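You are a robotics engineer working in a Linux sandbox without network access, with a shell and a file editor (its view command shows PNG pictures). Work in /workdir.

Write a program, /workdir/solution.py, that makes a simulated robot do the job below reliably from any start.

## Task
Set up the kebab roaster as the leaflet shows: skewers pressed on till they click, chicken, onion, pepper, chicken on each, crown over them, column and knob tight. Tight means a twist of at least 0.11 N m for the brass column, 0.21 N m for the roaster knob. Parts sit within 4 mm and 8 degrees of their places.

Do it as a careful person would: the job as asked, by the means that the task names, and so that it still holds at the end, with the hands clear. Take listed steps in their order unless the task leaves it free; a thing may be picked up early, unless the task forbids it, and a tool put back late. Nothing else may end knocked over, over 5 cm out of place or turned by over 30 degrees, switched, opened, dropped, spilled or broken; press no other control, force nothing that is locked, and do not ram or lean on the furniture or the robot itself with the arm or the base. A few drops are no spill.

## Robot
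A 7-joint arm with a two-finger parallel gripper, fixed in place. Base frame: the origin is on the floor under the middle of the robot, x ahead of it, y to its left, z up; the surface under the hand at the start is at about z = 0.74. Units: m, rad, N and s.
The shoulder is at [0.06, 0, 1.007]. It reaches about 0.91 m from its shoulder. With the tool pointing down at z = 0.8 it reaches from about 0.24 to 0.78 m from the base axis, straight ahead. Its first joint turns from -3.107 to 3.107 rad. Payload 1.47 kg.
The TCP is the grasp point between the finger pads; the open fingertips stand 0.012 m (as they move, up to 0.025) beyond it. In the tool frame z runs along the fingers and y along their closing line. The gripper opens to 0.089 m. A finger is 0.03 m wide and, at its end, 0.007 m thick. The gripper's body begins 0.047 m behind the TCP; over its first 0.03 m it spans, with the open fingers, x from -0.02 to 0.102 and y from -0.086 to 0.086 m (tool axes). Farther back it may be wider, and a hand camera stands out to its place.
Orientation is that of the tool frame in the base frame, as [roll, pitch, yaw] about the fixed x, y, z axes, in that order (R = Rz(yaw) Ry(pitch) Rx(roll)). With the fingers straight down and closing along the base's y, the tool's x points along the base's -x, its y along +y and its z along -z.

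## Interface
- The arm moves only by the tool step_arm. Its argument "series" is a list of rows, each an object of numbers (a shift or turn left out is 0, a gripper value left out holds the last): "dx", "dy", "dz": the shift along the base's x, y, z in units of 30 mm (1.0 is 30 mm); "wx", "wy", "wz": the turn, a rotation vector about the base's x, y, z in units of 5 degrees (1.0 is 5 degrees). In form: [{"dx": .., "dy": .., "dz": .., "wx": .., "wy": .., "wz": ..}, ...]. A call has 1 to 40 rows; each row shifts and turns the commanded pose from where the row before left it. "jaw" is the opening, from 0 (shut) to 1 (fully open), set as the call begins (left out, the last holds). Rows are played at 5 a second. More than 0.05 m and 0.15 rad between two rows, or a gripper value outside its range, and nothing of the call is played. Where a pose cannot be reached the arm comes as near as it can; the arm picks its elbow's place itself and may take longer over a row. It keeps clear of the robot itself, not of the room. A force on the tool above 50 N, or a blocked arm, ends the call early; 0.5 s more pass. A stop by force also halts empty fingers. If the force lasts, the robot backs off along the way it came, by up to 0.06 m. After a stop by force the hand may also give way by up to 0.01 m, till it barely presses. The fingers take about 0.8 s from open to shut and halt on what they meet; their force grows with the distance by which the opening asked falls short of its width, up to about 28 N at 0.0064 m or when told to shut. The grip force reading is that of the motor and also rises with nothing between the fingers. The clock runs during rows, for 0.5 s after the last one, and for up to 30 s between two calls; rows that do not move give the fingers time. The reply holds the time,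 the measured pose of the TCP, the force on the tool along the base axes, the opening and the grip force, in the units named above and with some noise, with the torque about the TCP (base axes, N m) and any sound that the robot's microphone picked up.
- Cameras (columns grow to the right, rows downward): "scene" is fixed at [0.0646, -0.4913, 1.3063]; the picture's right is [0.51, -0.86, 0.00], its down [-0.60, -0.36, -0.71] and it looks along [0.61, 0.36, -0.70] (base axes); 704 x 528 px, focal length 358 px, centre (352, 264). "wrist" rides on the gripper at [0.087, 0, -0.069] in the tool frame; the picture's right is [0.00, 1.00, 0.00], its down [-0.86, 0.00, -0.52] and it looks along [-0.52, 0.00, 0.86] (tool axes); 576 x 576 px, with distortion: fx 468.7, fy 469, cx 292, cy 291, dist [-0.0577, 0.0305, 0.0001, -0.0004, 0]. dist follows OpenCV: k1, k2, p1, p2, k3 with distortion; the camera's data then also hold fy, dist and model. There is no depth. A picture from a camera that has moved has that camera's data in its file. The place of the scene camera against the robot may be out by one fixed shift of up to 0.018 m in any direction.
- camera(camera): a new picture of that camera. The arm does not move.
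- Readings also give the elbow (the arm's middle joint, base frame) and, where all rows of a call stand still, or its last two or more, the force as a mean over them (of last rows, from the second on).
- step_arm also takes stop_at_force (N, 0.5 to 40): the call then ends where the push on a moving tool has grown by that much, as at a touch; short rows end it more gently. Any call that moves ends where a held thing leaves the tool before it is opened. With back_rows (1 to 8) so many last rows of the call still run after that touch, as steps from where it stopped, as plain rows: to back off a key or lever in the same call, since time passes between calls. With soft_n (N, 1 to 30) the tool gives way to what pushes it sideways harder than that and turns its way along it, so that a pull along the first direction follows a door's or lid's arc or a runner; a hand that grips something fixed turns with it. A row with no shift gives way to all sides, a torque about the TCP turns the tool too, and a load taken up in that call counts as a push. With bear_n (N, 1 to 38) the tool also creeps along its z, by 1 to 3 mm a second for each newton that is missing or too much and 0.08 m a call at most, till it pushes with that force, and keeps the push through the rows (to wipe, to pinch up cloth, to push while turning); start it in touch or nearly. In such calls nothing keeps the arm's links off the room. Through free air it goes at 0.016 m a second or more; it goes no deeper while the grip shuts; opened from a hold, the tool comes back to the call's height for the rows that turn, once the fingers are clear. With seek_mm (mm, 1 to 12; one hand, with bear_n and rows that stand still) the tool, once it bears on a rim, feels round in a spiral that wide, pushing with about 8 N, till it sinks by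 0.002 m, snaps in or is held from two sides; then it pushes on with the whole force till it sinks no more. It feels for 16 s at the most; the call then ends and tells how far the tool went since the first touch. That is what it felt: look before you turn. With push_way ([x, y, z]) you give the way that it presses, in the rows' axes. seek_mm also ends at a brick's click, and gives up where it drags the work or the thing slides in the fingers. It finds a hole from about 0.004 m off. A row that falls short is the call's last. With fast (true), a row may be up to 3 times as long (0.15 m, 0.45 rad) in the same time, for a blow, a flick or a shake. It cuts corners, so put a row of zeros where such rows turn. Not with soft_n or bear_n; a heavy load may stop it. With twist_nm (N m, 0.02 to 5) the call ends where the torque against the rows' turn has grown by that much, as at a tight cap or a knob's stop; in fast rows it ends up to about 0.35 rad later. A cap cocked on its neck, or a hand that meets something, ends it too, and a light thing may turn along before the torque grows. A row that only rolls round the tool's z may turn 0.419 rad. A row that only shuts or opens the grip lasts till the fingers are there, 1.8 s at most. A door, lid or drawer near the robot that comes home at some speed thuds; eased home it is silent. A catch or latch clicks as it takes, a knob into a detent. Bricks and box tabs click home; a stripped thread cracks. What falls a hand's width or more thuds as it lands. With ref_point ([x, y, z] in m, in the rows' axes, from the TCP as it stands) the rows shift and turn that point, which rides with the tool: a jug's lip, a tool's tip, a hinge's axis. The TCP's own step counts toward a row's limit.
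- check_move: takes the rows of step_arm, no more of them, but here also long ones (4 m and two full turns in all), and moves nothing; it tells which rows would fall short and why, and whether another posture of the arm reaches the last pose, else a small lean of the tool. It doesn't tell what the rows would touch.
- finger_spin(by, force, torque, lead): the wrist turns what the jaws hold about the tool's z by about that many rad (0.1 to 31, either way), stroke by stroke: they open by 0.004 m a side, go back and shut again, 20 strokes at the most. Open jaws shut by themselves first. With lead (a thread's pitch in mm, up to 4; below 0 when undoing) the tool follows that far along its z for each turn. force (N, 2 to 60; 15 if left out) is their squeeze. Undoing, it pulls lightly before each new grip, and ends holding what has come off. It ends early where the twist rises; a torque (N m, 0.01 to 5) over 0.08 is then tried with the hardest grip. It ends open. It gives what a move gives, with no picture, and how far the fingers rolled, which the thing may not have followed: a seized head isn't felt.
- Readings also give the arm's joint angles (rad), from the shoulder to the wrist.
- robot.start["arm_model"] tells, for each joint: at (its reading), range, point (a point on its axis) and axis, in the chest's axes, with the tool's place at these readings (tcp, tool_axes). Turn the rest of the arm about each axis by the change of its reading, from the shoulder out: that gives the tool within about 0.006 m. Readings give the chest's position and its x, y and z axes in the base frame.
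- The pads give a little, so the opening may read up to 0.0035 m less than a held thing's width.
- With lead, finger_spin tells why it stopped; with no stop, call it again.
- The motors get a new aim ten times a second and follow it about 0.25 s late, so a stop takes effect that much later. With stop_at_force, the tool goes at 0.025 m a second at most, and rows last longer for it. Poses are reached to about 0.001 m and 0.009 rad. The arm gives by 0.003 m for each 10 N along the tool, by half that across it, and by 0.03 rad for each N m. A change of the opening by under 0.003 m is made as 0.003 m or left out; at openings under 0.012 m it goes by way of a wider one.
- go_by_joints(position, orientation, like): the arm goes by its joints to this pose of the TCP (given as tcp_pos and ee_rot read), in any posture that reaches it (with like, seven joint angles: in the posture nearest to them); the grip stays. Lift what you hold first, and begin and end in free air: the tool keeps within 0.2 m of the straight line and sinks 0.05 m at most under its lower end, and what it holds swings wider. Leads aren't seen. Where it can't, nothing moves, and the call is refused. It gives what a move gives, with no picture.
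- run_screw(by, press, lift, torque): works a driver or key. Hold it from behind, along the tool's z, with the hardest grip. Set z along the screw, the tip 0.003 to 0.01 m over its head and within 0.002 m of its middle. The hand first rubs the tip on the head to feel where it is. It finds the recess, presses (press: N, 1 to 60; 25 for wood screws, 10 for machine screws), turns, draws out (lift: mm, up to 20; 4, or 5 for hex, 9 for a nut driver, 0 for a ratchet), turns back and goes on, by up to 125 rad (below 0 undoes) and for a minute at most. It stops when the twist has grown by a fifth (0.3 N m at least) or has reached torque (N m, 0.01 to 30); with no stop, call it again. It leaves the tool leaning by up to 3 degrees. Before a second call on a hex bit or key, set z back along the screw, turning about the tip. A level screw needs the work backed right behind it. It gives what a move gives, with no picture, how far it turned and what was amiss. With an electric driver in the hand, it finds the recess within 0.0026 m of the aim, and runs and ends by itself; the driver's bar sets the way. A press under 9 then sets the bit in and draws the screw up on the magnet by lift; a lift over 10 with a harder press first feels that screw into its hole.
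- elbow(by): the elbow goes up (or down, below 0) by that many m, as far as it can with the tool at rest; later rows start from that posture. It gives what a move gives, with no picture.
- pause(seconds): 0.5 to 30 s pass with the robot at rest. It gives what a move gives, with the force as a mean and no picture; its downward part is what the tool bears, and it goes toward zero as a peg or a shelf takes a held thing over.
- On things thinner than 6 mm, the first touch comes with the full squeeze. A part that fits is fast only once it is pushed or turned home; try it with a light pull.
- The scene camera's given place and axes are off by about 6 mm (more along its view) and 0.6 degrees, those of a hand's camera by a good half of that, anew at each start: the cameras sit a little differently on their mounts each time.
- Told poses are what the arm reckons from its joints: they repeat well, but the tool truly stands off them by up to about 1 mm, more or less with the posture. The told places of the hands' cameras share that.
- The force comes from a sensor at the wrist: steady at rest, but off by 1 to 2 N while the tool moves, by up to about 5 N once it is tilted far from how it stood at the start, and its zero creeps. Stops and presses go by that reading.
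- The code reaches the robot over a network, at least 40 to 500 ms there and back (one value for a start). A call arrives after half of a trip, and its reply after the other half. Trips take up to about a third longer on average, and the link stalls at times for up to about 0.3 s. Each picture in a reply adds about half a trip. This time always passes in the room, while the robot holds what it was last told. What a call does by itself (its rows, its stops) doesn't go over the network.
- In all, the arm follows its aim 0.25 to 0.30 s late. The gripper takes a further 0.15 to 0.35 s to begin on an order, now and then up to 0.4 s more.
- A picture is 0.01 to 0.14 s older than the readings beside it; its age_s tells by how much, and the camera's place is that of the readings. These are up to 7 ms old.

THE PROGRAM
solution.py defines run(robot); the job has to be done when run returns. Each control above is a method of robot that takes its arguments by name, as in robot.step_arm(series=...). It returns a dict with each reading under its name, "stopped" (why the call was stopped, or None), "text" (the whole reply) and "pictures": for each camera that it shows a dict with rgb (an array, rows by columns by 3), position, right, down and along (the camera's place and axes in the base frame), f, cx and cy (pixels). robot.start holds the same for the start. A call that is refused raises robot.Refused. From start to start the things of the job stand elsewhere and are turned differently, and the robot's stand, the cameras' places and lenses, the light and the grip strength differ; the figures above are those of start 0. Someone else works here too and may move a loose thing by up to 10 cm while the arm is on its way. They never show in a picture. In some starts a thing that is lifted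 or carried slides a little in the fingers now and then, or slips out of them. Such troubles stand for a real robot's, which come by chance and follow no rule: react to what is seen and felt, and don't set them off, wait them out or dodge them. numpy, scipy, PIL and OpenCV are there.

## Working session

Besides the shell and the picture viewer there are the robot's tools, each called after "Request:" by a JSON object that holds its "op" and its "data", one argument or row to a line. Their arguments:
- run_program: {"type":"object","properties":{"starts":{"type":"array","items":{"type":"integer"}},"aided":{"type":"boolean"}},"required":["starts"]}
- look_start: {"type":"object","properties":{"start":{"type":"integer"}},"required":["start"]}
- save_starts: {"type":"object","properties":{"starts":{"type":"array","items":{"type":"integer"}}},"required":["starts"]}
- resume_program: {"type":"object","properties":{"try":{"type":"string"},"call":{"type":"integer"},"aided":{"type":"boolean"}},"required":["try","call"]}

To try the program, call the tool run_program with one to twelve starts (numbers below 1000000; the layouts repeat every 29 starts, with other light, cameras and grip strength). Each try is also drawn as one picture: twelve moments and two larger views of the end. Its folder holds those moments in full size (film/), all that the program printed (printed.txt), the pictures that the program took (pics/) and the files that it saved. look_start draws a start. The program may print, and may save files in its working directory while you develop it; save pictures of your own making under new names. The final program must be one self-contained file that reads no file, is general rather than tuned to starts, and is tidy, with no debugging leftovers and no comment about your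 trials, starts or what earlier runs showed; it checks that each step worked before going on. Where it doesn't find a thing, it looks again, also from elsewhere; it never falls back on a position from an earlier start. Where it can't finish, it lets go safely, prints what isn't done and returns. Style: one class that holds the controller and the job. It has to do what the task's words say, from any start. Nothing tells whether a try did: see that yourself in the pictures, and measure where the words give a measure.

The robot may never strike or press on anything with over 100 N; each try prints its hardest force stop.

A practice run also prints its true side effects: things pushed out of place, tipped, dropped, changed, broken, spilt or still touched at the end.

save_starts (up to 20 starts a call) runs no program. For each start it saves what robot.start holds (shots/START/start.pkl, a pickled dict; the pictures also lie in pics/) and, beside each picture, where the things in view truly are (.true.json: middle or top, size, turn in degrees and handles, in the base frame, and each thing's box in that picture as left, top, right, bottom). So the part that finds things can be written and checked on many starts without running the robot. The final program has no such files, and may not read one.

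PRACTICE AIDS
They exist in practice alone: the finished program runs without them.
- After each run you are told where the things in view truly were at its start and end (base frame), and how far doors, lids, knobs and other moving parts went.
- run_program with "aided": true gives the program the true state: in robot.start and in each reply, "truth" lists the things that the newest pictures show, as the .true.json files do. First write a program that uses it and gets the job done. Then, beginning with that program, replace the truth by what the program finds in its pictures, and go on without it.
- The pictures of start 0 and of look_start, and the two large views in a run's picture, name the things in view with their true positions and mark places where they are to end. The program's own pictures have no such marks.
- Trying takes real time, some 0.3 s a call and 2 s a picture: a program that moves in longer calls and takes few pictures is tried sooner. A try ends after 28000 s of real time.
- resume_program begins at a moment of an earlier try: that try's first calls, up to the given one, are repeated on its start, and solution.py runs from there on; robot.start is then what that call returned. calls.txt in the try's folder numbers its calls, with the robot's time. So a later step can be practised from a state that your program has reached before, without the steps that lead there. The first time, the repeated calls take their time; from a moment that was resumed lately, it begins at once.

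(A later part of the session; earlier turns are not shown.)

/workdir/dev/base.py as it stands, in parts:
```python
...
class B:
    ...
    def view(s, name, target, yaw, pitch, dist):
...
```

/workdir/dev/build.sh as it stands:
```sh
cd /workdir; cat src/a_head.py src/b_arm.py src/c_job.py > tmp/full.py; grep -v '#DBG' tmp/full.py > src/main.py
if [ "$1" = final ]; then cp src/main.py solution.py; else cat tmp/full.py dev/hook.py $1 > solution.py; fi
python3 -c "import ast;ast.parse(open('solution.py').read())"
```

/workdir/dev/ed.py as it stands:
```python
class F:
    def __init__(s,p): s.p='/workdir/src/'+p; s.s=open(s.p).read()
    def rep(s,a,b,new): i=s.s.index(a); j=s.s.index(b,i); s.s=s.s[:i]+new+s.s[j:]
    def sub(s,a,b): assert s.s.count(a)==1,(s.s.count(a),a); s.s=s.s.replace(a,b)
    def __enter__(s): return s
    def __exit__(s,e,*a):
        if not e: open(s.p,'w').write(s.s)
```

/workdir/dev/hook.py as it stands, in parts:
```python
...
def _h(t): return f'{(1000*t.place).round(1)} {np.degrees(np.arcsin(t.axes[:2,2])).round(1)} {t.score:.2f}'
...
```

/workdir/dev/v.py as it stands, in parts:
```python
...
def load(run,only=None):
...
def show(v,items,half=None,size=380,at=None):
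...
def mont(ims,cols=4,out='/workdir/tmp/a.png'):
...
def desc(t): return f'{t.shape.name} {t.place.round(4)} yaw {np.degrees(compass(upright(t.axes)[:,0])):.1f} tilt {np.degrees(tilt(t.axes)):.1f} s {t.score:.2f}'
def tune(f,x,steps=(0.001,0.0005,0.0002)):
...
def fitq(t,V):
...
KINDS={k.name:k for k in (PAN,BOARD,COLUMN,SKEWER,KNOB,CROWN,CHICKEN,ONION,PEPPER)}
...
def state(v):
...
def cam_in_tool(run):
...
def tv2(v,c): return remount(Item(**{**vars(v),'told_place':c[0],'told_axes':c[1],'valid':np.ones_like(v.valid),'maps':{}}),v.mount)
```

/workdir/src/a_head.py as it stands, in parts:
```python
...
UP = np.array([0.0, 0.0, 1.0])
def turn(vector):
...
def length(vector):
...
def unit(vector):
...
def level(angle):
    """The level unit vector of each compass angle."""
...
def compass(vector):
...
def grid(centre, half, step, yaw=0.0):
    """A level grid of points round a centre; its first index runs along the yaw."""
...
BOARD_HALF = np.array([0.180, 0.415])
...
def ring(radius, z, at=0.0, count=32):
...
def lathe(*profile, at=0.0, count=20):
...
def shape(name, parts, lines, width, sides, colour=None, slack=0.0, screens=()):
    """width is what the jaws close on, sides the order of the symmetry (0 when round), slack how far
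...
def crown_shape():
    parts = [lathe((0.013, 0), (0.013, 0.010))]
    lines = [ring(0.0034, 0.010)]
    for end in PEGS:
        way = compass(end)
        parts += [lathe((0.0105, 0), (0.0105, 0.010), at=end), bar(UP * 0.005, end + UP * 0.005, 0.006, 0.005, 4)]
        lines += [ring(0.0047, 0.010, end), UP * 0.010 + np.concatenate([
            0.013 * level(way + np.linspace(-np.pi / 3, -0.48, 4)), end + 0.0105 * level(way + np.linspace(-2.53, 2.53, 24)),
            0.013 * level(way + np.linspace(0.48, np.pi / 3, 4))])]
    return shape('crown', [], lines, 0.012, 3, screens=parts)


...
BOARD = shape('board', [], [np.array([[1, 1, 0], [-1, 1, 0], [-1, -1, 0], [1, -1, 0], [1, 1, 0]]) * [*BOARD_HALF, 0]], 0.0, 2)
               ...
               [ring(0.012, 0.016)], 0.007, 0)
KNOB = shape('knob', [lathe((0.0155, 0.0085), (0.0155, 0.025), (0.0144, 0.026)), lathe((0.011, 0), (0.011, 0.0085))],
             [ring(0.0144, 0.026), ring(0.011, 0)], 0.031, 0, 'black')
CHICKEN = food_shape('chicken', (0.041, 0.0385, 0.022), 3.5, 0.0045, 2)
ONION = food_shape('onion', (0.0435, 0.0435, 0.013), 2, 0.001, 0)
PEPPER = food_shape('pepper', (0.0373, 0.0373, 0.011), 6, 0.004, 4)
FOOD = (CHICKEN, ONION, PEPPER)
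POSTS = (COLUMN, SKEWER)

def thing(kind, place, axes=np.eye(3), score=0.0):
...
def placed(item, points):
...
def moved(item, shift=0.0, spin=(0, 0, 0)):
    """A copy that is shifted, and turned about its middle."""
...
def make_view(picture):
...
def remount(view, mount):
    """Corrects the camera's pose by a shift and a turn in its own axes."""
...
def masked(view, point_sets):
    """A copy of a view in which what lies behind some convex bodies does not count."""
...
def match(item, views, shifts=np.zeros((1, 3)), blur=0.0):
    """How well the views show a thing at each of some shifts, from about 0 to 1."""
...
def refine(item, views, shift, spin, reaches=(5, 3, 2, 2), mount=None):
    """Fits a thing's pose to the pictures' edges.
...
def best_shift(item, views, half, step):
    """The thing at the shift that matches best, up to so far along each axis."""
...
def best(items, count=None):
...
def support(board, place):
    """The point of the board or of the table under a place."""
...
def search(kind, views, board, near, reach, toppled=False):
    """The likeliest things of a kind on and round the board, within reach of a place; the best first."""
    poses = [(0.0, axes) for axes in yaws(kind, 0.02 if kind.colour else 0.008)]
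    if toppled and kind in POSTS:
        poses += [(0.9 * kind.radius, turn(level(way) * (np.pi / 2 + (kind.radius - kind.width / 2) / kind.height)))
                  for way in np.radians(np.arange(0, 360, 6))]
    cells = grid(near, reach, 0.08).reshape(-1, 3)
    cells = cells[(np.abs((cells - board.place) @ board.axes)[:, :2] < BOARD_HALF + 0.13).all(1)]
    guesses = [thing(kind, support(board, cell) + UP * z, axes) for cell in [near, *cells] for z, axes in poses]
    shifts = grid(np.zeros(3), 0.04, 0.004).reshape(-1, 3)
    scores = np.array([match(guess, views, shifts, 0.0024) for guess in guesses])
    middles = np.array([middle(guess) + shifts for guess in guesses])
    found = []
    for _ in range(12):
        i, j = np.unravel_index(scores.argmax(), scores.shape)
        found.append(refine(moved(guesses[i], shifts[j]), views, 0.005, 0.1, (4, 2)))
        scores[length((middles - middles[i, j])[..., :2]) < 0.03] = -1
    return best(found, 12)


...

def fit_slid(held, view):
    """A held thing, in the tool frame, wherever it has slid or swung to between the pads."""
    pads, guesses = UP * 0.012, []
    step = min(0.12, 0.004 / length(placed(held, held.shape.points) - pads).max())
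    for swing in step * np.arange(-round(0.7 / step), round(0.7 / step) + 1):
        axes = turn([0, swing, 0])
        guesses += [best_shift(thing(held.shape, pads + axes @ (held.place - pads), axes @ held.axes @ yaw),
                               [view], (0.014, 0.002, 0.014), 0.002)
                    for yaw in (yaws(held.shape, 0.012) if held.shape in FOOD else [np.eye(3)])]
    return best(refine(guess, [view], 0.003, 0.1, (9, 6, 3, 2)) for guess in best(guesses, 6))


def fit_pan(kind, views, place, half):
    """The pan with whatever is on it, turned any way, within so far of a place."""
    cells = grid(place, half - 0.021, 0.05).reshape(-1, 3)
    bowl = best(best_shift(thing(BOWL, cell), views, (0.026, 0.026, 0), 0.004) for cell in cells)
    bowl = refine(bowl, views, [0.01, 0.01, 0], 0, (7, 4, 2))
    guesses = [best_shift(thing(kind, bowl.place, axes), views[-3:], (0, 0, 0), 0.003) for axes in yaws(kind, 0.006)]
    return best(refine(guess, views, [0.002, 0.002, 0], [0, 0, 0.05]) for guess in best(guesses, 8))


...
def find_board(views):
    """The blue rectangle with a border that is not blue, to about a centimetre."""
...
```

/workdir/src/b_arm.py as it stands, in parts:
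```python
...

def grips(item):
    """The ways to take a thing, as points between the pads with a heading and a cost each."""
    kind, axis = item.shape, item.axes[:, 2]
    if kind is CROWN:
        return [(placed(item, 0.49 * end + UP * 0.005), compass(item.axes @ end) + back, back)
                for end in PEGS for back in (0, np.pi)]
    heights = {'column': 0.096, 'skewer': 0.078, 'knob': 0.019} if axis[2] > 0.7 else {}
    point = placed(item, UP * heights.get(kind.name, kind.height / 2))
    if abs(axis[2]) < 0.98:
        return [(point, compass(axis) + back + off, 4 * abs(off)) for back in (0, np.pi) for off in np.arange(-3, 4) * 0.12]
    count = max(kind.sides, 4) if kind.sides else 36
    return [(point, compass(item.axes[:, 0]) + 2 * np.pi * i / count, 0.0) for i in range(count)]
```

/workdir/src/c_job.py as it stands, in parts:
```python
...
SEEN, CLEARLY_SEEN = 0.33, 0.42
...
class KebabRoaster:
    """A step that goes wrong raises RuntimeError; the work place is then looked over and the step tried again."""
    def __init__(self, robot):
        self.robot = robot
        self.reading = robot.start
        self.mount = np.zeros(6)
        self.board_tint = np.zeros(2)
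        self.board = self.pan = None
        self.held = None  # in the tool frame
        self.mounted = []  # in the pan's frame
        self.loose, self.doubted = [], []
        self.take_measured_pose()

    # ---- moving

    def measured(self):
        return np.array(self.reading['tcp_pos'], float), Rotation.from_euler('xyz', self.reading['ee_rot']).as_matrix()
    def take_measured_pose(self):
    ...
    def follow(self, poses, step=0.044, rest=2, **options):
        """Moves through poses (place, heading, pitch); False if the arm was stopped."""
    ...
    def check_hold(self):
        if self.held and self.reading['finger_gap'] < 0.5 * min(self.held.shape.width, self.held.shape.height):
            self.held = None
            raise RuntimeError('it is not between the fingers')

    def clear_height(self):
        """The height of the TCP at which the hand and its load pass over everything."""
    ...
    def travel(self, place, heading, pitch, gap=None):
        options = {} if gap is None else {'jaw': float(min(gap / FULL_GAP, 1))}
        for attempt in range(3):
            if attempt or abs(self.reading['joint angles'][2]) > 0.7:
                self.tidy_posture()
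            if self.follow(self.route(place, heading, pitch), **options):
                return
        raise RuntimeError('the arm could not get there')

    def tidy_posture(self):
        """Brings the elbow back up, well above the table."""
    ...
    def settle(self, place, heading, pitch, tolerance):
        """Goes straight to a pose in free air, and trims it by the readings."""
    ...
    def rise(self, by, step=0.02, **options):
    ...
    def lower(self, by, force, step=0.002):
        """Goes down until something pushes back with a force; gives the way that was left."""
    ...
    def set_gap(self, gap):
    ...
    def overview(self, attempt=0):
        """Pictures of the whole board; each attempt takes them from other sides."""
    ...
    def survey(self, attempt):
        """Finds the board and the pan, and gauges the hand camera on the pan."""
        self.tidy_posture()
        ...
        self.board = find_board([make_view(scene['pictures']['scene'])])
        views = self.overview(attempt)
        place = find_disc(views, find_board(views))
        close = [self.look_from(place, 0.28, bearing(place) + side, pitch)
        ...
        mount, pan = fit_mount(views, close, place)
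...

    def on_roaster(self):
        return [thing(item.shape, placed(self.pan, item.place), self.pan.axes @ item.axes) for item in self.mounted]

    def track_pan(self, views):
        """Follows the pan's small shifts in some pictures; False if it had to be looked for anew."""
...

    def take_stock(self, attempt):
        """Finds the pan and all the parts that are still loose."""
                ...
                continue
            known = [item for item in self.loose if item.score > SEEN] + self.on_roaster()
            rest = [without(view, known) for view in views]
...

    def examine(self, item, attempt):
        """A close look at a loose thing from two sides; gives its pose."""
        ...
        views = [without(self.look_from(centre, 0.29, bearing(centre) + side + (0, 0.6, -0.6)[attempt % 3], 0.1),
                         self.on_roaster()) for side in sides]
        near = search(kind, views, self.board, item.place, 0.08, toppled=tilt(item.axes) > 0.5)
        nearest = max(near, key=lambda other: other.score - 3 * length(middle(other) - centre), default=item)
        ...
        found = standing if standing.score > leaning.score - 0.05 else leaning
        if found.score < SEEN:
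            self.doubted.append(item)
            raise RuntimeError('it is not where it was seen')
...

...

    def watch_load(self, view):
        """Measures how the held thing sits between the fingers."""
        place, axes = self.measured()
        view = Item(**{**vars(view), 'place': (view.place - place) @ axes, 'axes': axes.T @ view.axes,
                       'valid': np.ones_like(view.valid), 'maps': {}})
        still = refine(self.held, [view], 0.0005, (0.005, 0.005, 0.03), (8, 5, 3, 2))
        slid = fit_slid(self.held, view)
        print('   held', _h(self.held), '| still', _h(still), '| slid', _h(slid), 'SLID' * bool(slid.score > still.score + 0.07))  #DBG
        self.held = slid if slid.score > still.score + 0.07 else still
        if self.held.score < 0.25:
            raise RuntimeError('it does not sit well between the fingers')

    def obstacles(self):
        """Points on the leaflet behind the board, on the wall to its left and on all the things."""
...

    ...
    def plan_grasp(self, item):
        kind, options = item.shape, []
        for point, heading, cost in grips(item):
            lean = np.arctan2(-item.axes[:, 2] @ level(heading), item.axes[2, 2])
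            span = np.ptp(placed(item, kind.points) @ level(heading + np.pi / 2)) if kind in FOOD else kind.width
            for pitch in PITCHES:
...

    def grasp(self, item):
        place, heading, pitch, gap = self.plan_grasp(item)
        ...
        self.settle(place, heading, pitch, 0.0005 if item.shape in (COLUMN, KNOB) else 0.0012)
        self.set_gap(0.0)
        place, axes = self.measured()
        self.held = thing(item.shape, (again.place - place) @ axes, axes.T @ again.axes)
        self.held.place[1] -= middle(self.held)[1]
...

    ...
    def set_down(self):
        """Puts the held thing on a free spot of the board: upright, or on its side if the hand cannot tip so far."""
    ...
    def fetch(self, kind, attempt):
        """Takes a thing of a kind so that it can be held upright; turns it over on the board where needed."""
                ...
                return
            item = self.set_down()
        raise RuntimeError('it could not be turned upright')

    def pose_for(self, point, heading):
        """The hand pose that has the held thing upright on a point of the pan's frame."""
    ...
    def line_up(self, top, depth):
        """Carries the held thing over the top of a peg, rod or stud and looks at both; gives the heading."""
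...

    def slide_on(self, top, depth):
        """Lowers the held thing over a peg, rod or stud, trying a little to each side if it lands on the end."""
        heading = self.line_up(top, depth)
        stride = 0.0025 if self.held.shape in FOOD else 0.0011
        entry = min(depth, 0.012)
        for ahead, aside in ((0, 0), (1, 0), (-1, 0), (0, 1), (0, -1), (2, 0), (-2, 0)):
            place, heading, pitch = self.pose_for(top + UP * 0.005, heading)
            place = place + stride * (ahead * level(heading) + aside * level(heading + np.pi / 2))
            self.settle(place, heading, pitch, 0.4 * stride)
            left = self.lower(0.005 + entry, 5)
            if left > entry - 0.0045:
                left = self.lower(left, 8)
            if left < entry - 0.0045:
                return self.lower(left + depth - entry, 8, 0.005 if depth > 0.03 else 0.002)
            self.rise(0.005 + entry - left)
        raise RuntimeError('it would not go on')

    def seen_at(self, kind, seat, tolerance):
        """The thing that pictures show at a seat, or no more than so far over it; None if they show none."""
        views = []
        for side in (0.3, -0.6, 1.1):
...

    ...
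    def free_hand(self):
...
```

View /workdir/tmp/a.png

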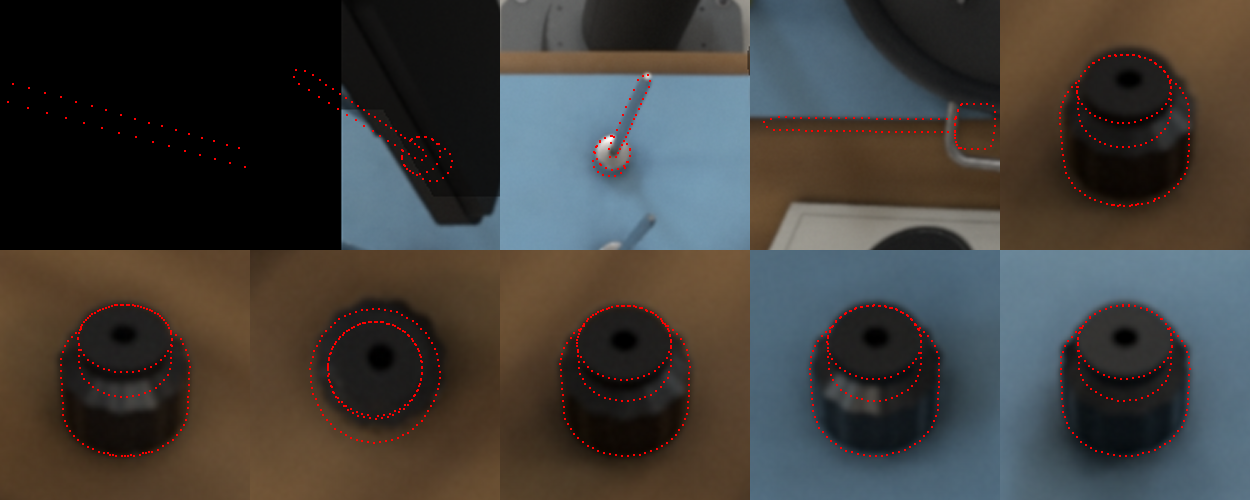

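```bash
cd /workdir/dev; cat >> v.py <<'E'
def exams(run,name):
    out=[]; last=[]
    for l in open(glob.glob(f'/workdir/runs/{run}*/printed.txt')[0]):
        m=re.match(r'#(\d+) look<look_from<examine',l)
        if m: last.append(int(m[1]))
        m=re.match(r' +examine moved \d+ (\w+) \[(.*?)\]',l)
        if m:
            if m[1]==name or name is None: out.append((last,np.array(m[2].split(),float),KINDS[m[1]]))
            last=[]
    return out
E
cat > t.py <<'E'
from v import *
def mk(x):
    H,R,ch,z1,z0,rf,rh,R0=x
    return shape('knob',[lathe((R0,z0),(R,z1),(R,H-ch),(R-ch,H)),lathe((rf,0),(rf,z0))],[ring(R-ch,H),ring(rf,0)]+3*[ring(rh,0)],0.031,0,'black')
x0=[0.026,0.0155,0.0011,0.010,0.008,0.011,0.003,0.013]
D=[]
for st in (106,108,87,91,92,95):
    for ns,p,_ in exams(f'011_start{st}','knob')[:3 if st==95 else 1]:
        V=load(f'011_start{st}',ns); up=st!=95; k=mk(x0)
        t=thing(k,p) if up else thing(k,p+UP*0.026,turn([np.pi,0,0]))
        t=refine(best_shift(t,V,(0.01,0.01,0.006),0.0015),V,0.003,0); print(st,desc(t)); D.append((t,V))
def f(x):
    k=mk(x); return np.mean([fitq(refine(thing(k,t.place,t.axes),V,0.003,0,(3,2)),V) for t,V in D])
print(f(x0)); x,b=tune(f,x0,(0.001,0.0004)); print(x,b); k=mk(x); ims=[]
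for t,V in D:
    t=refine(thing(k,t.place,t.axes),V,0.003,0); print(desc(t)); ims+=[show(v,[t],0.026,size=200) for v in V]
mont(ims,8)
E
time python3 t.py
```

```text
106 knob [ 0.6165 -0.2924  0.7536] yaw 0.0 tilt 0.0 s 0.61
108 knob [0.6336 0.3103 0.7548] yaw 0.0 tilt 0.0 s 0.61
87 knob [ 0.6303 -0.4148  0.7556] yaw 0.0 tilt 0.0 s 0.73
91 knob [0.5109 0.3806 0.7542] yaw 0.0 tilt 0.0 s 0.61
92 knob [ 0.5471 -0.3141  0.7546] yaw 0.0 tilt 0.0 s 0.62
95 knob [0.7291 0.382  0.7672] yaw -90.0 tilt 180.0 s 0.58
95 knob [0.7286 0.3824 0.7684] yaw -90.0 tilt 180.0 s 0.62
95 knob [0.149  0.4775 0.7812] yaw -90.0 tilt 180.0 s 0.59
0.5854179480422625
[0.0256 0.0155 0.0001 0.009  0.0046 0.011  0.0026 0.0134] 0.7208278750628277
knob [ 0.6165 -0.2924  0.7527] yaw 0.0 tilt 0.0 s 0.66
knob [0.6336 0.3103 0.754 ] yaw 0.0 tilt 0.0 s 0.67
knob [ 0.63   -0.4148  0.7533] yaw 0.0 tilt 0.0 s 0.80
knob [0.5109 0.3806 0.7535] yaw 0.0 tilt 0.0 s 0.66
knob [ 0.5471 -0.3141  0.7538] yaw 0.0 tilt 0.0 s 0.67
knob [0.7291 0.382  0.7673] yaw -90.0 tilt 180.0 s 0.63
knob [0.7286 0.3823 0.7685] yaw -90.0 tilt 180.0 s 0.64
knob [0.149  0.4776 0.7813] yaw -90.0 tilt 180.0 s 0.64
real	0m9.660s
user	0m10.907s
sys	0m0.395s
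```

View /workdir/tmp/a.png

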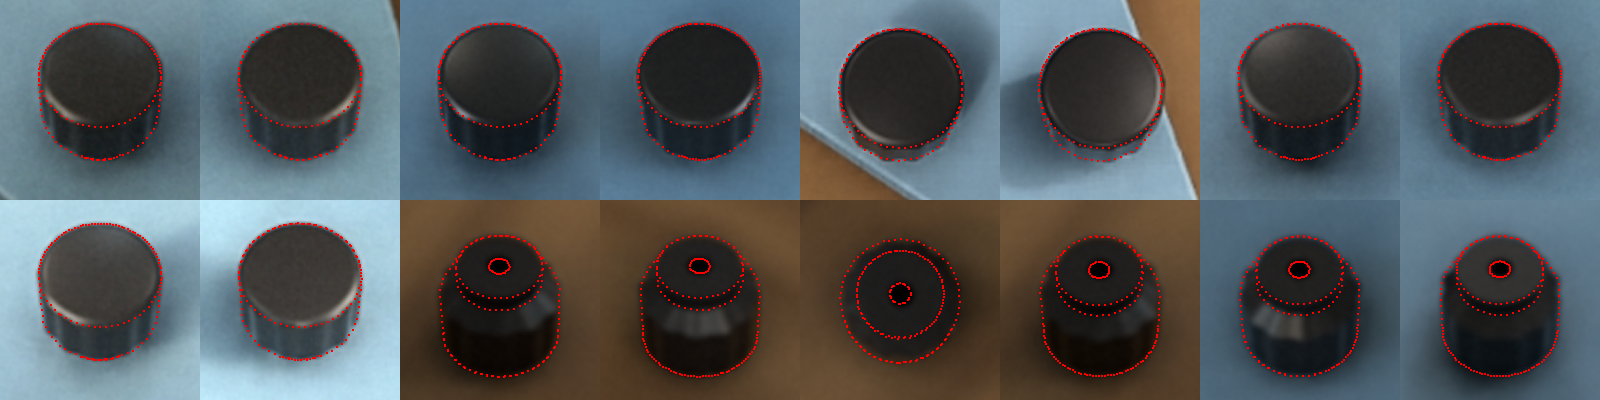

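```bash
cd /workdir/dev && python3 - <<'E'
from ed import F
with F('a_head.py') as f:
    f.rep("KNOB = shape(","CHICKEN = food",'''KNOB = shape('knob', [lathe((0.0134, 0.005), (0.0155, 0.009), (0.0155, 0.025), (0.008, 0.0275)), lathe((0.011, 0), (0.011, 0.005))],
             [ring(0.0155, 0.025), ring(0.011, 0)] + 3 * [ring(0.0026, 0)], 0.031, 0, 'black')
''')
    f.sub("    lines = [ring(0.0034, 0.010)]\n","    lines = 3 * [ring(0.0034, 0.010)]\n")
E
cat > sc_grip.py <<'E'
def _run(self):
    self.take_stock(0)
    for kind, gaps in ((CHICKEN, (41, 38, 35, 50, 37, 50, 36, 50, 35, 50, 40, 50, 39)), (ONION, (44, 41, 55, 42, 55, 41, 55, 40)), (PEPPER, (37, 50, 36, 50, 35, 50, 34))):
        item = self.examine(best(o for o in self.loose if o.shape is kind), 0)
        self.loose = [o for o in self.loose if length(o.place - item.place) > 0.02]
        place, heading, pitch, gap = self.plan_grasp(item)
        self.travel(place + UP * 0.03, heading, pitch, gap); self.settle(place, heading, pitch, 0.0012)
        for g in gaps:
            self.set_gap(g / 1000); a = self.reading['gripper_force']
            if g < 50: self.follow([]); print('GRIP', kind.name, round(gap - 0.016, 4), g, self.reading['finger_gap'], a, self.reading['gripper_force'])
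        self.set_gap(0.055); self.rise(0.04)
KebabRoaster.run = _run
E
cd ..; sh dev/build.sh dev/sc_grip.py; cat runs/011*/printed.txt | grep 'examine moved' | awk '{k=$4; n=0; for(i=1;i<=NF;i++) if($i=="s"){v[n++]=$(i+1)}; m=v[0]>v[1]?v[0]:v[1]; print k,m}' | sort -k1,1 -k2,2n | awk '{if(c[$1]++<6) o[$1]=o[$1]" "$2} END{for(k in o) print k,c[k],o[k]}'; cat runs/011*/printed.txt | grep CONFIRM | awk '{print $2,$NF}' | sort -k1,1 -k2,2n | awk '$2>0.2&&$2<0.48{o[$1]=o[$1]" "$2} END{for(k in o) print k,o[k]}' | sed 's/0\././g'; cat runs/011*/printed.txt | grep ' again ' | awk '{print $NF}' | sort -n | head -12 | tr '\n' ' '; cat runs/011*/printed.txt | grep '^   pan ' | awk '{print $NF}' | sort -n | head -22 | tr '\n' ' '
```

```text
crown 8  0.68 0.68 0.70 0.70 0.70 0.73
column 8  0.61 0.62 0.62 0.63 0.63 0.63
chicken 51  0.52 0.65 0.65 0.67 0.68 0.70
onion 28  0.73 0.75 0.76 0.77 0.82 0.82
knob 12  0.30 0.31 0.34 0.34 0.56 0.58
skewer 25  0.37 0.52 0.53 0.55 0.59 0.60
pepper 41  0.66 0.71 0.71 0.71 0.73 0.73
crown  .45
chicken  .42 .43
onion  .44
knob  .35 .38 .39 .45
pepper  .33 .38 .43 .45
0.0 0.25 0.28 0.31 0.33 0.33 0.36 0.36 0.38 0.39 0.39 0.41 0.31 0.37 0.4 0.4 0.41 0.41 0.41 0.41 0.41 0.41 0.42 0.42 0.42 0.42 0.42 0.42 0.42 0.42 0.42 0.42 0.42 0.43 
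```

Request:
{"op": "resume_program", "data": {
  "try": "011_start108",
  "call": 1
}}

```text
start 108: the program ran to its end; ended at 4 s after 2 calls; force stops 0; side effects: none; picture: runs/012_start108/film.png
truly, at the start (base frame, m): roaster pan middle [0.287, 0.406, 0.766], turned 49.0 degrees; chicken chunk middle [0.149, 0.695, 0.765], turned 7.0 degrees; onion round middle [0.53, 0.472, 0.76], turned 35.0 degrees; green pepper chunk middle [0.295, 0.657, 0.759], turned -45.0 degrees; chicken chunk middle [0.218, 0.622, 0.765], turned 125.0 degrees; chicken chunk middle [-0.04, 0.563, 0.765], turned 63.0 degrees; onion round middle [0.077, 0.448, 0.76], turned -66.0 degrees; green pepper chunk middle [0.24, 0.712, 0.759], turned -45.0 degrees; chicken chunk middle [0.156, 0.528, 0.765], turned -61.0 degrees; chicken chunk middle [0.015, 0.596, 0.765], turned -45.0 degrees; onion round middle [0.096, 0.743, 0.76], turned 45.0 degrees; green pepper chunk middle [0.184, 0.767, 0.759], turned -45.0 degrees; chicken chunk middle [0.072, 0.653, 0.765], turned -45.0 degrees; three-armed crown middle [0.567, 0.103, 0.759], turned -94.0 degrees; upright skewer middle [0.418, 0.198, 0.821], turned -45.0 degrees; upright skewer middle [0.47, 0.251, 0.821], turned -45.0 degrees
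truly, at the end (base frame, m): roaster pan middle [0.287, 0.406, 0.766], turned 49.0 degrees; chicken chunk middle [0.149, 0.695, 0.765], turned 7.0 degrees; onion round middle [0.53, 0.472, 0.76], turned 35.0 degrees; green pepper chunk middle [0.295, 0.657, 0.759], turned -45.0 degrees; chicken chunk middle [0.218, 0.622, 0.765], turned 125.0 degrees; chicken chunk middle [-0.04, 0.563, 0.765], turned 63.0 degrees; onion round middle [0.077, 0.448, 0.76], turned -66.0 degrees; green pepper chunk middle [0.24, 0.712, 0.759], turned -45.0 degrees; chicken chunk middle [0.156, 0.528, 0.765], turned -61.0 degrees; chicken chunk middle [0.015, 0.596, 0.765], turned -45.0 degrees; onion round middle [0.096, 0.743, 0.76], turned 45.0 degrees; green pepper chunk middle [0.184, 0.767, 0.759], turned -45.0 degrees; chicken chunk middle [0.072, 0.653, 0.765], turned -45.0 degrees; three-armed crown middle [0.567, 0.103, 0.759], turned -94.0 degrees; upright skewer middle [0.418, 0.198, 0.821], turned -45.0 degrees; upright skewer middle [0.47, 0.251, 0.821], turned -45.0 degrees
                                                                                                   ..........                                                                                                                                                                                                                                                                                                  ..........                                                                                                                                                                                                                                                                                                  ..........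                                                                                                                                                                                                                                                                                                  ..........                                                                                                                                                                                                                                                                                                  ..........                                                                                                                                                                                                                                                                                                  ..........                                                                                                                                                                                                                                                                                                  ..........                                                                                                                                                                                                                                                                                                  ..........
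```

```bash
cd /workdir/dev && python3 - <<'E'
from ed import F
with F('c_job.py') as f:
    f.rep("        self.tidy_posture()\n        scene = ","        views = self.overview(attempt)\n        place","""        self.board = find_board([make_view(self.robot.camera(camera='scene')['pictures']['scene'])])
        self.tidy_posture()
""")
E
cd ..; sh dev/build.sh dev/sc_grip.py
```

```text
(no output)
```

Request:
{"op": "resume_program", "data": {
  "try": "011_start108",
  "call": 1
}}

```text
start 108: the program ran to its end; ended at 189 s after 90 calls; force stops 0; side effects: none; picture: runs/013_start108/film.png
truly, at the start (base frame, m): roaster pan middle [0.287, 0.406, 0.766], turned 49.0 degrees; chicken chunk middle [0.149, 0.695, 0.765], turned 7.0 degrees; onion round middle [0.53, 0.472, 0.76], turned 35.0 degrees; green pepper chunk middle [0.295, 0.657, 0.759], turned -45.0 degrees; chicken chunk middle [0.218, 0.622, 0.765], turned 125.0 degrees; chicken chunk middle [-0.04, 0.563, 0.765], turned 63.0 degrees; onion round middle [0.077, 0.448, 0.76], turned -66.0 degrees; green pepper chunk middle [0.24, 0.712, 0.759], turned -45.0 degrees; chicken chunk middle [0.156, 0.528, 0.765], turned -61.0 degrees; chicken chunk middle [0.015, 0.596, 0.765], turned -45.0 degrees; onion round middle [0.096, 0.743, 0.76], turned 45.0 degrees; green pepper chunk middle [0.184, 0.767, 0.759], turned -45.0 degrees; chicken chunk middle [0.072, 0.653, 0.765], turned -45.0 degrees; three-armed crown middle [0.567, 0.103, 0.759], turned -94.0 degrees; upright skewer middle [0.418, 0.198, 0.821], turned -45.0 degrees; upright skewer middle [0.47, 0.251, 0.821], turned -45.0 degrees
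truly, at the end (base frame, m): roaster pan middle [0.287, 0.406, 0.766], turned 49.0 degrees; chicken chunk middle [0.149, 0.695, 0.765], turned 7.0 degrees; onion round middle [0.531, 0.473, 0.76], turned 35.0 degrees; green pepper chunk middle [0.296, 0.656, 0.759], turned -46.0 degrees; chicken chunk middle [0.219, 0.622, 0.765], turned 125.0 degrees; chicken chunk middle [-0.04, 0.563, 0.765], turned 63.0 degrees; onion round middle [0.077, 0.448, 0.76], turned -66.0 degrees; green pepper chunk middle [0.24, 0.712, 0.759], turned -45.0 degrees; chicken chunk middle [0.156, 0.528, 0.765], turned -61.0 degrees; chicken chunk middle [0.015, 0.596, 0.765], turned -45.0 degrees; onion round middle [0.096, 0.743, 0.76], turned 45.0 degrees; green pepper chunk middle [0.184, 0.767, 0.759], turned -45.0 degrees; chicken chunk middle [0.072, 0.653, 0.765], turned -45.0 degrees; three-armed crown middle [0.567, 0.103, 0.759], turned -94.0 degrees; upright skewer middle [0.418, 0.198, 0.821], turned -45.0 degrees; upright skewer middle [0.47, 0.251, 0.821], turned -45.0 degrees
                                                                                                   ..........                                                                                                                                                                                                                                                                                                  ..........                                                                                                                                                                                                                                                                                                  ..........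                                                                                                                                                                                                                                                                                                  ..........                                                                                                                                                                                                                                                                                                  ..........                                                                                                                                                                                                                                                                                                  ..........                                                                                                                                                                                                                                                                                                  ..........                                                                                                                                                                                                                                                                                                  ..........
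```

```bash
cd /workdir; grep GRIP runs/013*/printed.txt | cut -c6-; tail -3 runs/013*/printed.txt | cut -c1-100
```

```text
chicken 0.041 41 0.0416 1.3 1.9
chicken 0.041 38 0.0403 6.2 5.8
chicken 0.041 35 0.0399 11.2 11.3
chicken 0.041 37 0.0403 7.5 7.1
chicken 0.041 36 0.0399 10.0 9.7
chicken 0.041 35 0.0396 13.1 12.7
chicken 0.041 40 0.0413 1.7 2.7
chicken 0.041 39 0.0409 4.0 4.4
onion 0.0435 44 0.0436 0.6 0.3
onion 0.0435 41 0.0429 4.6 4.5
onion 0.0435 42 0.0432 2.1 1.8
onion 0.0435 41 0.0429 3.9 4.1
onion 0.0435 40 0.0422 6.6 7.4
pepper 0.0373 37 0.0376 1.1 1.1
pepper 0.0373 36 0.0376 2.4 2.6
pepper 0.0373 35 0.037 4.1 3.7
pepper 0.0373 34 0.0363 6.8 6.3
#90 rise<_run<run  series=2 t189.1|[0.2966,0.657,0.8211]|F[0.4,-0.4,0.1]|T[0.05,0.07,0.0]|gap0.0551|
real 188 cpu 35
..........                                                                                          
```

```bash
cd /workdir/dev && python3 - <<'E'
from ed import F
with F('a_head.py') as f:
    f.sub("FOOD = (CHICKEN, ONION, PEPPER)\n","HOLE = shape('hole', [], [ring(0.004, 0.0)], 0.0, 0)\nFOOD = (CHICKEN, ONION, PEPPER)\n")
    f.rep("def fit_slid","def fit_pan",'''def fit_shifted(held, view):
    """A held thing, in the tool frame, after the least shift that explains a picture."""
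    top = placed(held, UP * held.shape.height)
    sight = unit((held.place if held.shape in POSTS else top) - view.place)
    shifts = grid(np.zeros(3), (0.009, 0.003), 0.0005).reshape(-1, 3) @ [[sight[2], 0, -sight[0]], [0, 1, 0], sight]
    scores = match(held, [view], shifts, 0.0005) - 8 * length(shifts)
    if held.shape in FOOD:
        scores += match(thing(HOLE, top, held.axes), [view], shifts, 0.0003)
    return refine(moved(held, shifts[scores.argmax()]), [view], 0.0003, (0.004, 0.004, 0.03), (4, 3, 2))


def fit_swung(held, view):
    """A held thing, in the tool frame, wherever it has slid or swung to between the pads."""
    pads, guesses = UP * 0.012, []
    for swing in np.arange(-8, 9) * 0.04:
        axes = turn([0, swing, 0])
        guesses.append(best_shift(thing(held.shape, pads + axes @ (held.place - pads), axes @ held.axes),
                                  [view], (0.006, 0.002, 0.006), 0.002))
    return best(refine(guess, [view], 0.001, 0.02, (9, 6, 3, 2)) for guess in best(guesses, 6))


''')
E
cd ..; sh dev/build.sh; cd dev; cat > t.py <<'E'
from v import *
for st in (106,108,87,91,92,93,95):
  out=f'{st}: '; c=cam_in_tool(f'011_start{st}')
  for v in load(f'011_start{st}'):
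    s=state(v)
    if not s.held or (st==95 and s.held.shape is KNOB): continue
    k=s.held.shape; t=tv2(v,c); first=s.held.score==0
    if first: h=s.held; out+=' '+k.name[:2]
    a=fit_shifted(h,t); d=1000*(a.place-h.place)
    if length(d)>(1.2 if first else .6) or a.score<.33: out+=('(' if first else '[')+f'#{v.n} {d[0]:.1f},{d[1]:.1f},{d[2]:.1f}|{a.score:.2f})'
    h=a
  print(out)
E
time python3 t.py
```

```text
106:  co sk sk sk ch ch ch on on on pe pe pe pe pe ch ch ch cr kn
108:  co sk sk sk ch ch ch on on on pe pe pe ch ch ch cr kn(#411 0.7,0.2,-1.0|0.40)
87:  co sk sk sk ch ch ch on on on on pe pe pe pe[#349 1.4,0.1,1.5|0.52) ch ch ch ch cr(#441 -0.2,0.1,1.2|0.33) cr(#465 0.2,-0.5,1.1|0.31) cr kn(#525 1.4,-0.3,-0.8|0.34)[#527 -1.8,-0.2,-0.7|0.40)
91:  co sk[#59 0.8,-0.0,0.6|0.54) sk sk ch ch ch on on on on pe pe pe ch ch ch ch cr(#421 -0.8,0.3,1.1|0.38)[#423 2.0,0.1,1.4|0.27) kn(#444 0.3,0.1,-1.4|0.43)
92:  co sk sk sk ch ch ch ch ch ch on on on on pe pe pe ch ch ch ch ch ch cr kn
93:  co sk sk sk ch ch ch[#208 1.1,-0.1,1.3|0.45) on on on on pe pe pe[#357 3.3,0.1,3.3|0.55)
95:  co sk sk sk ch ch ch on on on pe pe[#292 0.6,0.5,0.6|0.54) pe pe ch ch ch cr[#405 2.0,0.2,1.1|0.28)
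real	1m6.262s
user	1m4.599s
sys	0m2.646s
```

```bash
cd /workdir/dev && python3 - <<'E'
from ed import F
with F('a_head.py') as f:
    f.sub('''    return refine(moved(held, shifts[scores.argmax()]), [view], 0.0003, (0.004, 0.004, 0.03), (4, 3, 2))
''','''    found = refine(moved(held, shifts[scores.argmax()]), [view], 0.0003, (0.004, 0.001, 0.03), (4, 3, 2))
    return moved(found, -sight * ((found.place - held.place) @ sight))
''')
    f.sub('''    guesses = [thing(kind, support(board, cell)''','''        outline = placed(board, BOARD.lines[0])
        views = [masked(view, [outline[i:i + 2] for i in range(4)]) for view in views]
    cells = grid(near, reach, 0.08).reshape(-1, 3)
    cells = cells[(np.abs((cells - board.place) @ board.axes)[:, :2] < BOARD_HALF + 0.13).all(1)]
    guesses = [thing(kind, support(board, cell)''')
    f.sub('''np.radians(np.arange(0, 360, 6))]
    cells = grid(near, reach, 0.08).reshape(-1, 3)
    cells = cells[(np.abs((cells - board.place) @ board.axes)[:, :2] < BOARD_HALF + 0.13).all(1)]
''','''np.radians(np.arange(0, 360, 6))]
''')
with F('b_arm.py') as f:
    f.rep("    count = max(kind.sides, 4)","for i in range(count)]",'''    count = max(kind.sides, 4) if kind.sides else 36
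    offs = np.arange(-2, 3) * 0.22 if kind in (CHICKEN, PEPPER) else [0]
    return [(point, compass(item.axes[:, 0]) + 2 * np.pi * i / count + off, 8 * abs(off)) for off in offs ''')
with F('c_job.py') as f:
    f.sub('''        self.take_measured_pose()

    # ---- moving''','''        self.take_measured_pose()
        view = make_view(robot.camera(camera='wrist')['pictures']['wrist'])
        self.camera_in_tool = {'told_place': (view.place - self.place) @ self.axes, 'told_axes': self.axes.T @ view.axes}

    # ---- moving''')
    f.sub("self.reading['finger_gap'] < 0.5 * min(self.held.shape.width, self.held.shape.height):","(self.reading['gripper_force'] < 3 or self.reading['finger_gap'] < 0.003):")
    f.rep("    def on_roaster","    def track_pan","")
    f.sub("if item.score > SEEN] + self.on_roaster()","if item.score > SEEN] + [self.pan]")
    f.sub("0.1),\n                         self.on_roaster()) for side in sides]","0.1), [self.pan])\n                 for side in sides]")
    f.sub("        if found.score < SEEN:\n            self.doubted","        if found.score < CLEARLY_SEEN:\n            self.doubted")
    f.rep("    def watch_load","    def obstacles",'''    def watch_load(self, view):
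        """Measures how the held thing sits between the fingers."""
        view = remount(Item(**{**vars(view), **self.camera_in_tool, 'valid': np.ones_like(view.valid), 'maps': {}}), self.mount)
        before, self.held = self.held, fit_shifted(self.held, view)
        slid = length(self.held.place - before.place) > (0.0012 if before.score else 0.0025) or self.held.score < 0.25
        print('   held', _h(before), '|', _h(self.held), 'SLID' * bool(slid))  #DBG
        if slid and before.shape not in FOOD:
            self.held = fit_swung(self.held, view)
            print('   swung', _h(self.held))  #DBG
            if before.shape not in POSTS or self.held.score < SEEN:
                raise RuntimeError('it has slid between the fingers')

''')
    f.sub("        self.set_gap(0.0)\n        place, axes = self.measured()\n","        self.close_on(item)\n        place, axes = self.measured()\n")
    f.sub("span = np.ptp(placed(item, kind.points) @ level(heading + np.pi / 2)) if kind in FOOD else kind.width","span = width_across(item, heading)")
    f.sub("        kind, options = item.shape, []\n        for point","        options = []\n        for point")
    f.sub('''    def grasp(self, item):''','''    def close_on(self, item):
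        """Shuts the fingers; on food only until they squeeze lightly."""
        if item.shape not in FOOD:
            return self.set_gap(0.0)
        for squeeze in (0.0055, 0.0086, 0.0117):
            self.set_gap(min(width_across(item, self.heading), ONION.width) - squeeze)
            if self.reading['gripper_force'] > 6:
                break

    def grasp(self, item):''')
    f.rep("    def slide_on","    def seen_at",'''    def slide_on(self, top, depth):
        """Lowers the held thing over a peg, rod or stud, trying a little to each side if it lands on the end.

        Gives the way by which it stays short of the depth.
        """
        heading = self.line_up(top, depth)
        stride, above, entry, enough = (0.0025, 0.008, 0.024, 0.014) if self.held.shape in FOOD else (0.0011, 0.005, 0.012, 0.0045)
        for ahead, aside in ((0, 0), (1, 0), (-1, 0), (2, 0), (-2, 0), (0, 1), (0, -1)):
            place, heading, pitch = self.pose_for(top + UP * above, heading)
            place = place + stride * (ahead * level(heading) + aside * level(heading + np.pi / 2))
            self.settle(place, heading, pitch, 0.4 * stride)
            left = self.lower(above + entry, 4)
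            if left > entry - enough:
                left = self.lower(left, 7)
            if left < entry - enough:
                return self.lower(left + depth - entry, 7, 0.005 if depth > 0.03 else 0.002) if depth > entry else left
            self.rise(above + entry - left + 0.002)
        raise RuntimeError('it would not go on')

''')
    f.sub('''            self.set_down()
        self.rise(0.03)
''','''            self.set_down()
        elif self.place[2] < self.clear_height():
            self.rise(0.03)
''')
with F('b_arm.py') as f:
    f.sub('''def grips(item):''','''def width_across(item, heading):
    """How wide a thing is between the fingers."""
    return np.ptp(placed(item, item.shape.points) @ level(heading + np.pi / 2)) if item.shape in FOOD else item.shape.width


def grips(item):''')
E
python3 - <<'E'
p='/workdir/dev/v.py'; s=open(p).read(); print('P=P[len(P)-len(K):]' in s)
E
cat > sc_knob.py <<'E'
def _run(self):
    for attempt in range(5):
        try:
            if attempt: self.free_hand()
            self.take_stock(attempt); self.fetch(KNOB, attempt); print('FETCHED', _h(self.held)); self.examine(self.set_down(), 0); break
        except RuntimeError as e: print('Setback', e)
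KebabRoaster.run = _run
E
cd ..; sh dev/build.sh dev/sc_knob.py
```

```text
True
```

Request:
{"op": "run_program", "data": {
  "starts": [124,119,131]
}}

```text
start 124: the program ran to its end; ended at 418 s after 163 calls; force stops 0; side effects: none; picture: runs/014_start124/film.png
truly, at the start (base frame, m): roaster pan middle [0.404, 0.46, 0.766], turned 39.0 degrees; chicken chunk middle [0.089, 0.46, 0.765], turned -49.0 degrees; onion round middle [0.201, 0.656, 0.76], turned -169.0 degrees; green pepper chunk middle [0.286, 0.675, 0.759], turned -45.0 degrees; chicken chunk middle [0.173, 0.562, 0.765], turned -45.0 degrees; chicken chunk middle [-0.017, 0.648, 0.765], turned -146.0 degrees; onion round middle [0.142, 0.401, 0.76], turned -68.0 degrees; green pepper chunk middle [0.231, 0.73, 0.759], turned -45.0 degrees; chicken chunk middle [0.12, 0.627, 0.765], turned 170.0 degrees; chicken chunk middle [-0.032, 0.566, 0.765], turned 95.0 degrees; onion round middle [0.035, 0.505, 0.76], turned -51.0 degrees; green pepper chunk middle [0.176, 0.786, 0.759], turned -45.0 degrees; chicken chunk middle [0.025, 0.603, 0.765], turned 152.0 degrees; three-armed crown middle [0.66, 0.142, 0.754], turned -157.0 degrees; upright skewer middle [0.407, 0.216, 0.821], turned -45.0 degrees; upright skewer middle [0.46, 0.269, 0.821], turned -45.0 degrees
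truly, at the end (base frame, m): roaster pan middle [0.404, 0.46, 0.766], turned 39.0 degrees; chicken chunk middle [0.089, 0.46, 0.765], turned -49.0 degrees; onion round middle [0.201, 0.656, 0.76], turned -169.0 degrees; green pepper chunk middle [0.286, 0.675, 0.759], turned -45.0 degrees; chicken chunk middle [0.173, 0.562, 0.765], turned -45.0 degrees; chicken chunk middle [-0.017, 0.648, 0.765], turned -146.0 degrees; onion round middle [0.142, 0.401, 0.76], turned -68.0 degrees; green pepper chunk middle [0.231, 0.73, 0.759], turned -45.0 degrees; chicken chunk middle [0.12, 0.627, 0.765], turned 170.0 degrees; chicken chunk middle [-0.032, 0.566, 0.765], turned 95.0 degrees; onion round middle [0.035, 0.505, 0.76], turned -51.0 degrees; green pepper chunk middle [0.176, 0.786, 0.759], turned -45.0 degrees; chicken chunk middle [0.025, 0.603, 0.765], turned 152.0 degrees; three-armed crown middle [0.675, 0.127, 0.751], turned -154.0 degrees; upright skewer middle [0.407, 0.216, 0.821], turned -45.0 degrees; upright skewer middle [0.46, 0.269, 0.821], turned -45.0 degrees
                                                                                                   ..........                                                                                                                                                                                                                                                                                                  ..........                                                                                                                                                                                                                                                                                                  ..........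                                                                                                                                                                                                                                                                                                  ..........                                                                                                                                                                                                                                                                                                  ..........                                                                                                                                                                                                                                                                                                  ..........                                                                                                                                                                                                                                                                                                  ..........                                                                                                                                                                                                                                                                                                  ..........

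start 119: the program ran to its end; ended at 216 s after 95 calls; force stops 0; side effects: none; picture: runs/014_start119/film.png
truly, at the start (base frame, m): roaster pan middle [0.415, 0.376, 0.766], turned -45.0 degrees; chicken chunk middle [0.163, 0.368, 0.765], turned -76.0 degrees; onion round middle [0.297, 0.751, 0.755], turned 118.0 degrees; green pepper chunk middle [0.351, 0.602, 0.759], turned -45.0 degrees; chicken chunk middle [0.109, 0.479, 0.765], turned 138.0 degrees; chicken chunk middle [0.266, 0.293, 0.765], turned 149.0 degrees; onion round middle [0.432, 0.581, 0.76], turned 31.0 degrees; green pepper chunk middle [0.296, 0.657, 0.759], turned -45.0 degrees; chicken chunk middle [0.183, 0.544, 0.765], turned -45.0 degrees; chicken chunk middle [0.103, 0.663, 0.759], turned 0.0 degrees; onion round middle [0.306, 0.552, 0.76], turned 130.0 degrees; green pepper chunk middle [0.241, 0.712, 0.759], turned -45.0 degrees; chicken chunk middle [0.225, 0.637, 0.765], turned -73.0 degrees; three-armed crown middle [0.662, 0.159, 0.759], turned -127.0 degrees; upright skewer middle [0.471, 0.142, 0.821], turned -45.0 degrees; upright skewer middle [0.524, 0.195, 0.821], turned -45.0 degrees
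truly, at the end (base frame, m): roaster pan middle [0.415, 0.376, 0.766], turned -45.0 degrees; chicken chunk middle [0.163, 0.368, 0.765], turned -76.0 degrees; onion round middle [0.297, 0.751, 0.755], turned 118.0 degrees; green pepper chunk middle [0.351, 0.602, 0.759], turned -45.0 degrees; chicken chunk middle [0.109, 0.479, 0.765], turned 138.0 degrees; chicken chunk middle [0.266, 0.293, 0.765], turned 149.0 degrees; onion round middle [0.432, 0.581, 0.76], turned 31.0 degrees; green pepper chunk middle [0.296, 0.657, 0.759], turned -45.0 degrees; chicken chunk middle [0.183, 0.544, 0.765], turned -45.0 degrees; chicken chunk middle [0.103, 0.663, 0.759], turned 0.0 degrees; onion round middle [0.306, 0.552, 0.76], turned 130.0 degrees; green pepper chunk middle [0.241, 0.712, 0.759], turned -45.0 degrees; chicken chunk middle [0.225, 0.637, 0.765], turned -73.0 degrees; three-armed crown middle [0.662, 0.159, 0.759], turned -127.0 degrees; upright skewer middle [0.471, 0.142, 0.821], turned -45.0 degrees; upright skewer middle [0.524, 0.195, 0.821], turned -45.0 degrees
                                                                                                   ..........                                                                                                                                                                                                                                                                                                  ..........                                                                                                                                                                                                                                                                                                  ..........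                                                                                                                                                                                                                                                                                                  ..........                                                                                                                                                                                                                                                                                                  ..........                                                                                                                                                                                                                                                                                                  ..........                                                                                                                                                                                                                                                                                                  ..........                                                                                                                                                                                                                                                                                                  ..........

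start 131: the program ran to its end; ended at 124 s after 47 calls; force stops 0; side effects: none; picture: runs/014_start131/film.png
truly, at the start (base frame, m): roaster pan middle [0.428, 0.332, 0.766], turned 134.0 degrees; chicken chunk middle [0.038, 0.405, 0.759], turned -54.0 degrees; onion round middle [0.16, 0.588, 0.76], turned -135.0 degrees; green pepper chunk middle [0.357, 0.534, 0.759], turned -45.0 degrees; chicken chunk middle [0.168, 0.366, 0.765], turned 25.0 degrees; chicken chunk middle [0.272, 0.219, 0.765], turned 85.0 degrees; onion round middle [0.441, 0.546, 0.755], turned 42.0 degrees; green pepper chunk middle [0.302, 0.589, 0.759], turned -45.0 degrees; chicken chunk middle [0.195, 0.276, 0.765], turned 154.0 degrees; chicken chunk middle [-0.015, 0.471, 0.759], turned 134.0 degrees; onion round middle [0.1, 0.558, 0.76], turned -166.0 degrees; green pepper chunk middle [0.247, 0.644, 0.759], turned -45.0 degrees; chicken chunk middle [0.278, 0.708, 0.759], turned 35.0 degrees; three-armed crown middle [0.603, -0.036, 0.759], turned 47.0 degrees; upright skewer middle [0.477, 0.074, 0.821], turned -45.0 degrees; upright skewer middle [0.53, 0.127, 0.821], turned -45.0 degrees
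truly, at the end (base frame, m): roaster pan middle [0.428, 0.332, 0.766], turned 134.0 degrees; chicken chunk middle [0.038, 0.405, 0.759], turned -54.0 degrees; onion round middle [0.16, 0.588, 0.76], turned -135.0 degrees; green pepper chunk middle [0.357, 0.534, 0.759], turned -45.0 degrees; chicken chunk middle [0.168, 0.366, 0.765], turned 25.0 degrees; chicken chunk middle [0.272, 0.219, 0.765], turned 85.0 degrees; onion round middle [0.441, 0.546, 0.755], turned 42.0 degrees; green pepper chunk middle [0.302, 0.589, 0.759], turned -45.0 degrees; chicken chunk middle [0.195, 0.276, 0.765], turned 154.0 degrees; onion round middle [0.1, 0.558, 0.76], turned -166.0 degrees; green pepper chunk middle [0.247, 0.644, 0.759], turned -45.0 degrees; chicken chunk middle [0.278, 0.708, 0.759], turned 35.0 degrees; three-armed crown middle [0.603, -0.036, 0.759], turned 47.0 degrees; upright skewer middle [0.477, 0.074, 0.821], turned -45.0 degrees; upright skewer middle [0.53, 0.127, 0.821], turned -45.0 degrees; upright skewer middle [0.583, 0.18, 0.821], turned -45.0 degrees
                                                                                                   ..........                                                                                                                                                                                                                                                                                                  ..........                                                                                                                                                                                                                                                                                                  ..........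                                                                                                                                                                                                                                                                                                  ..........                                                                                                                                                                                                                                                                                                  ..........                                                                                                                                                                                                                                                                                                  ..........                                                                                                                                                                                                                                                                                                  ..........                                                                                                                                                                                                                                                                                                  ..........
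```

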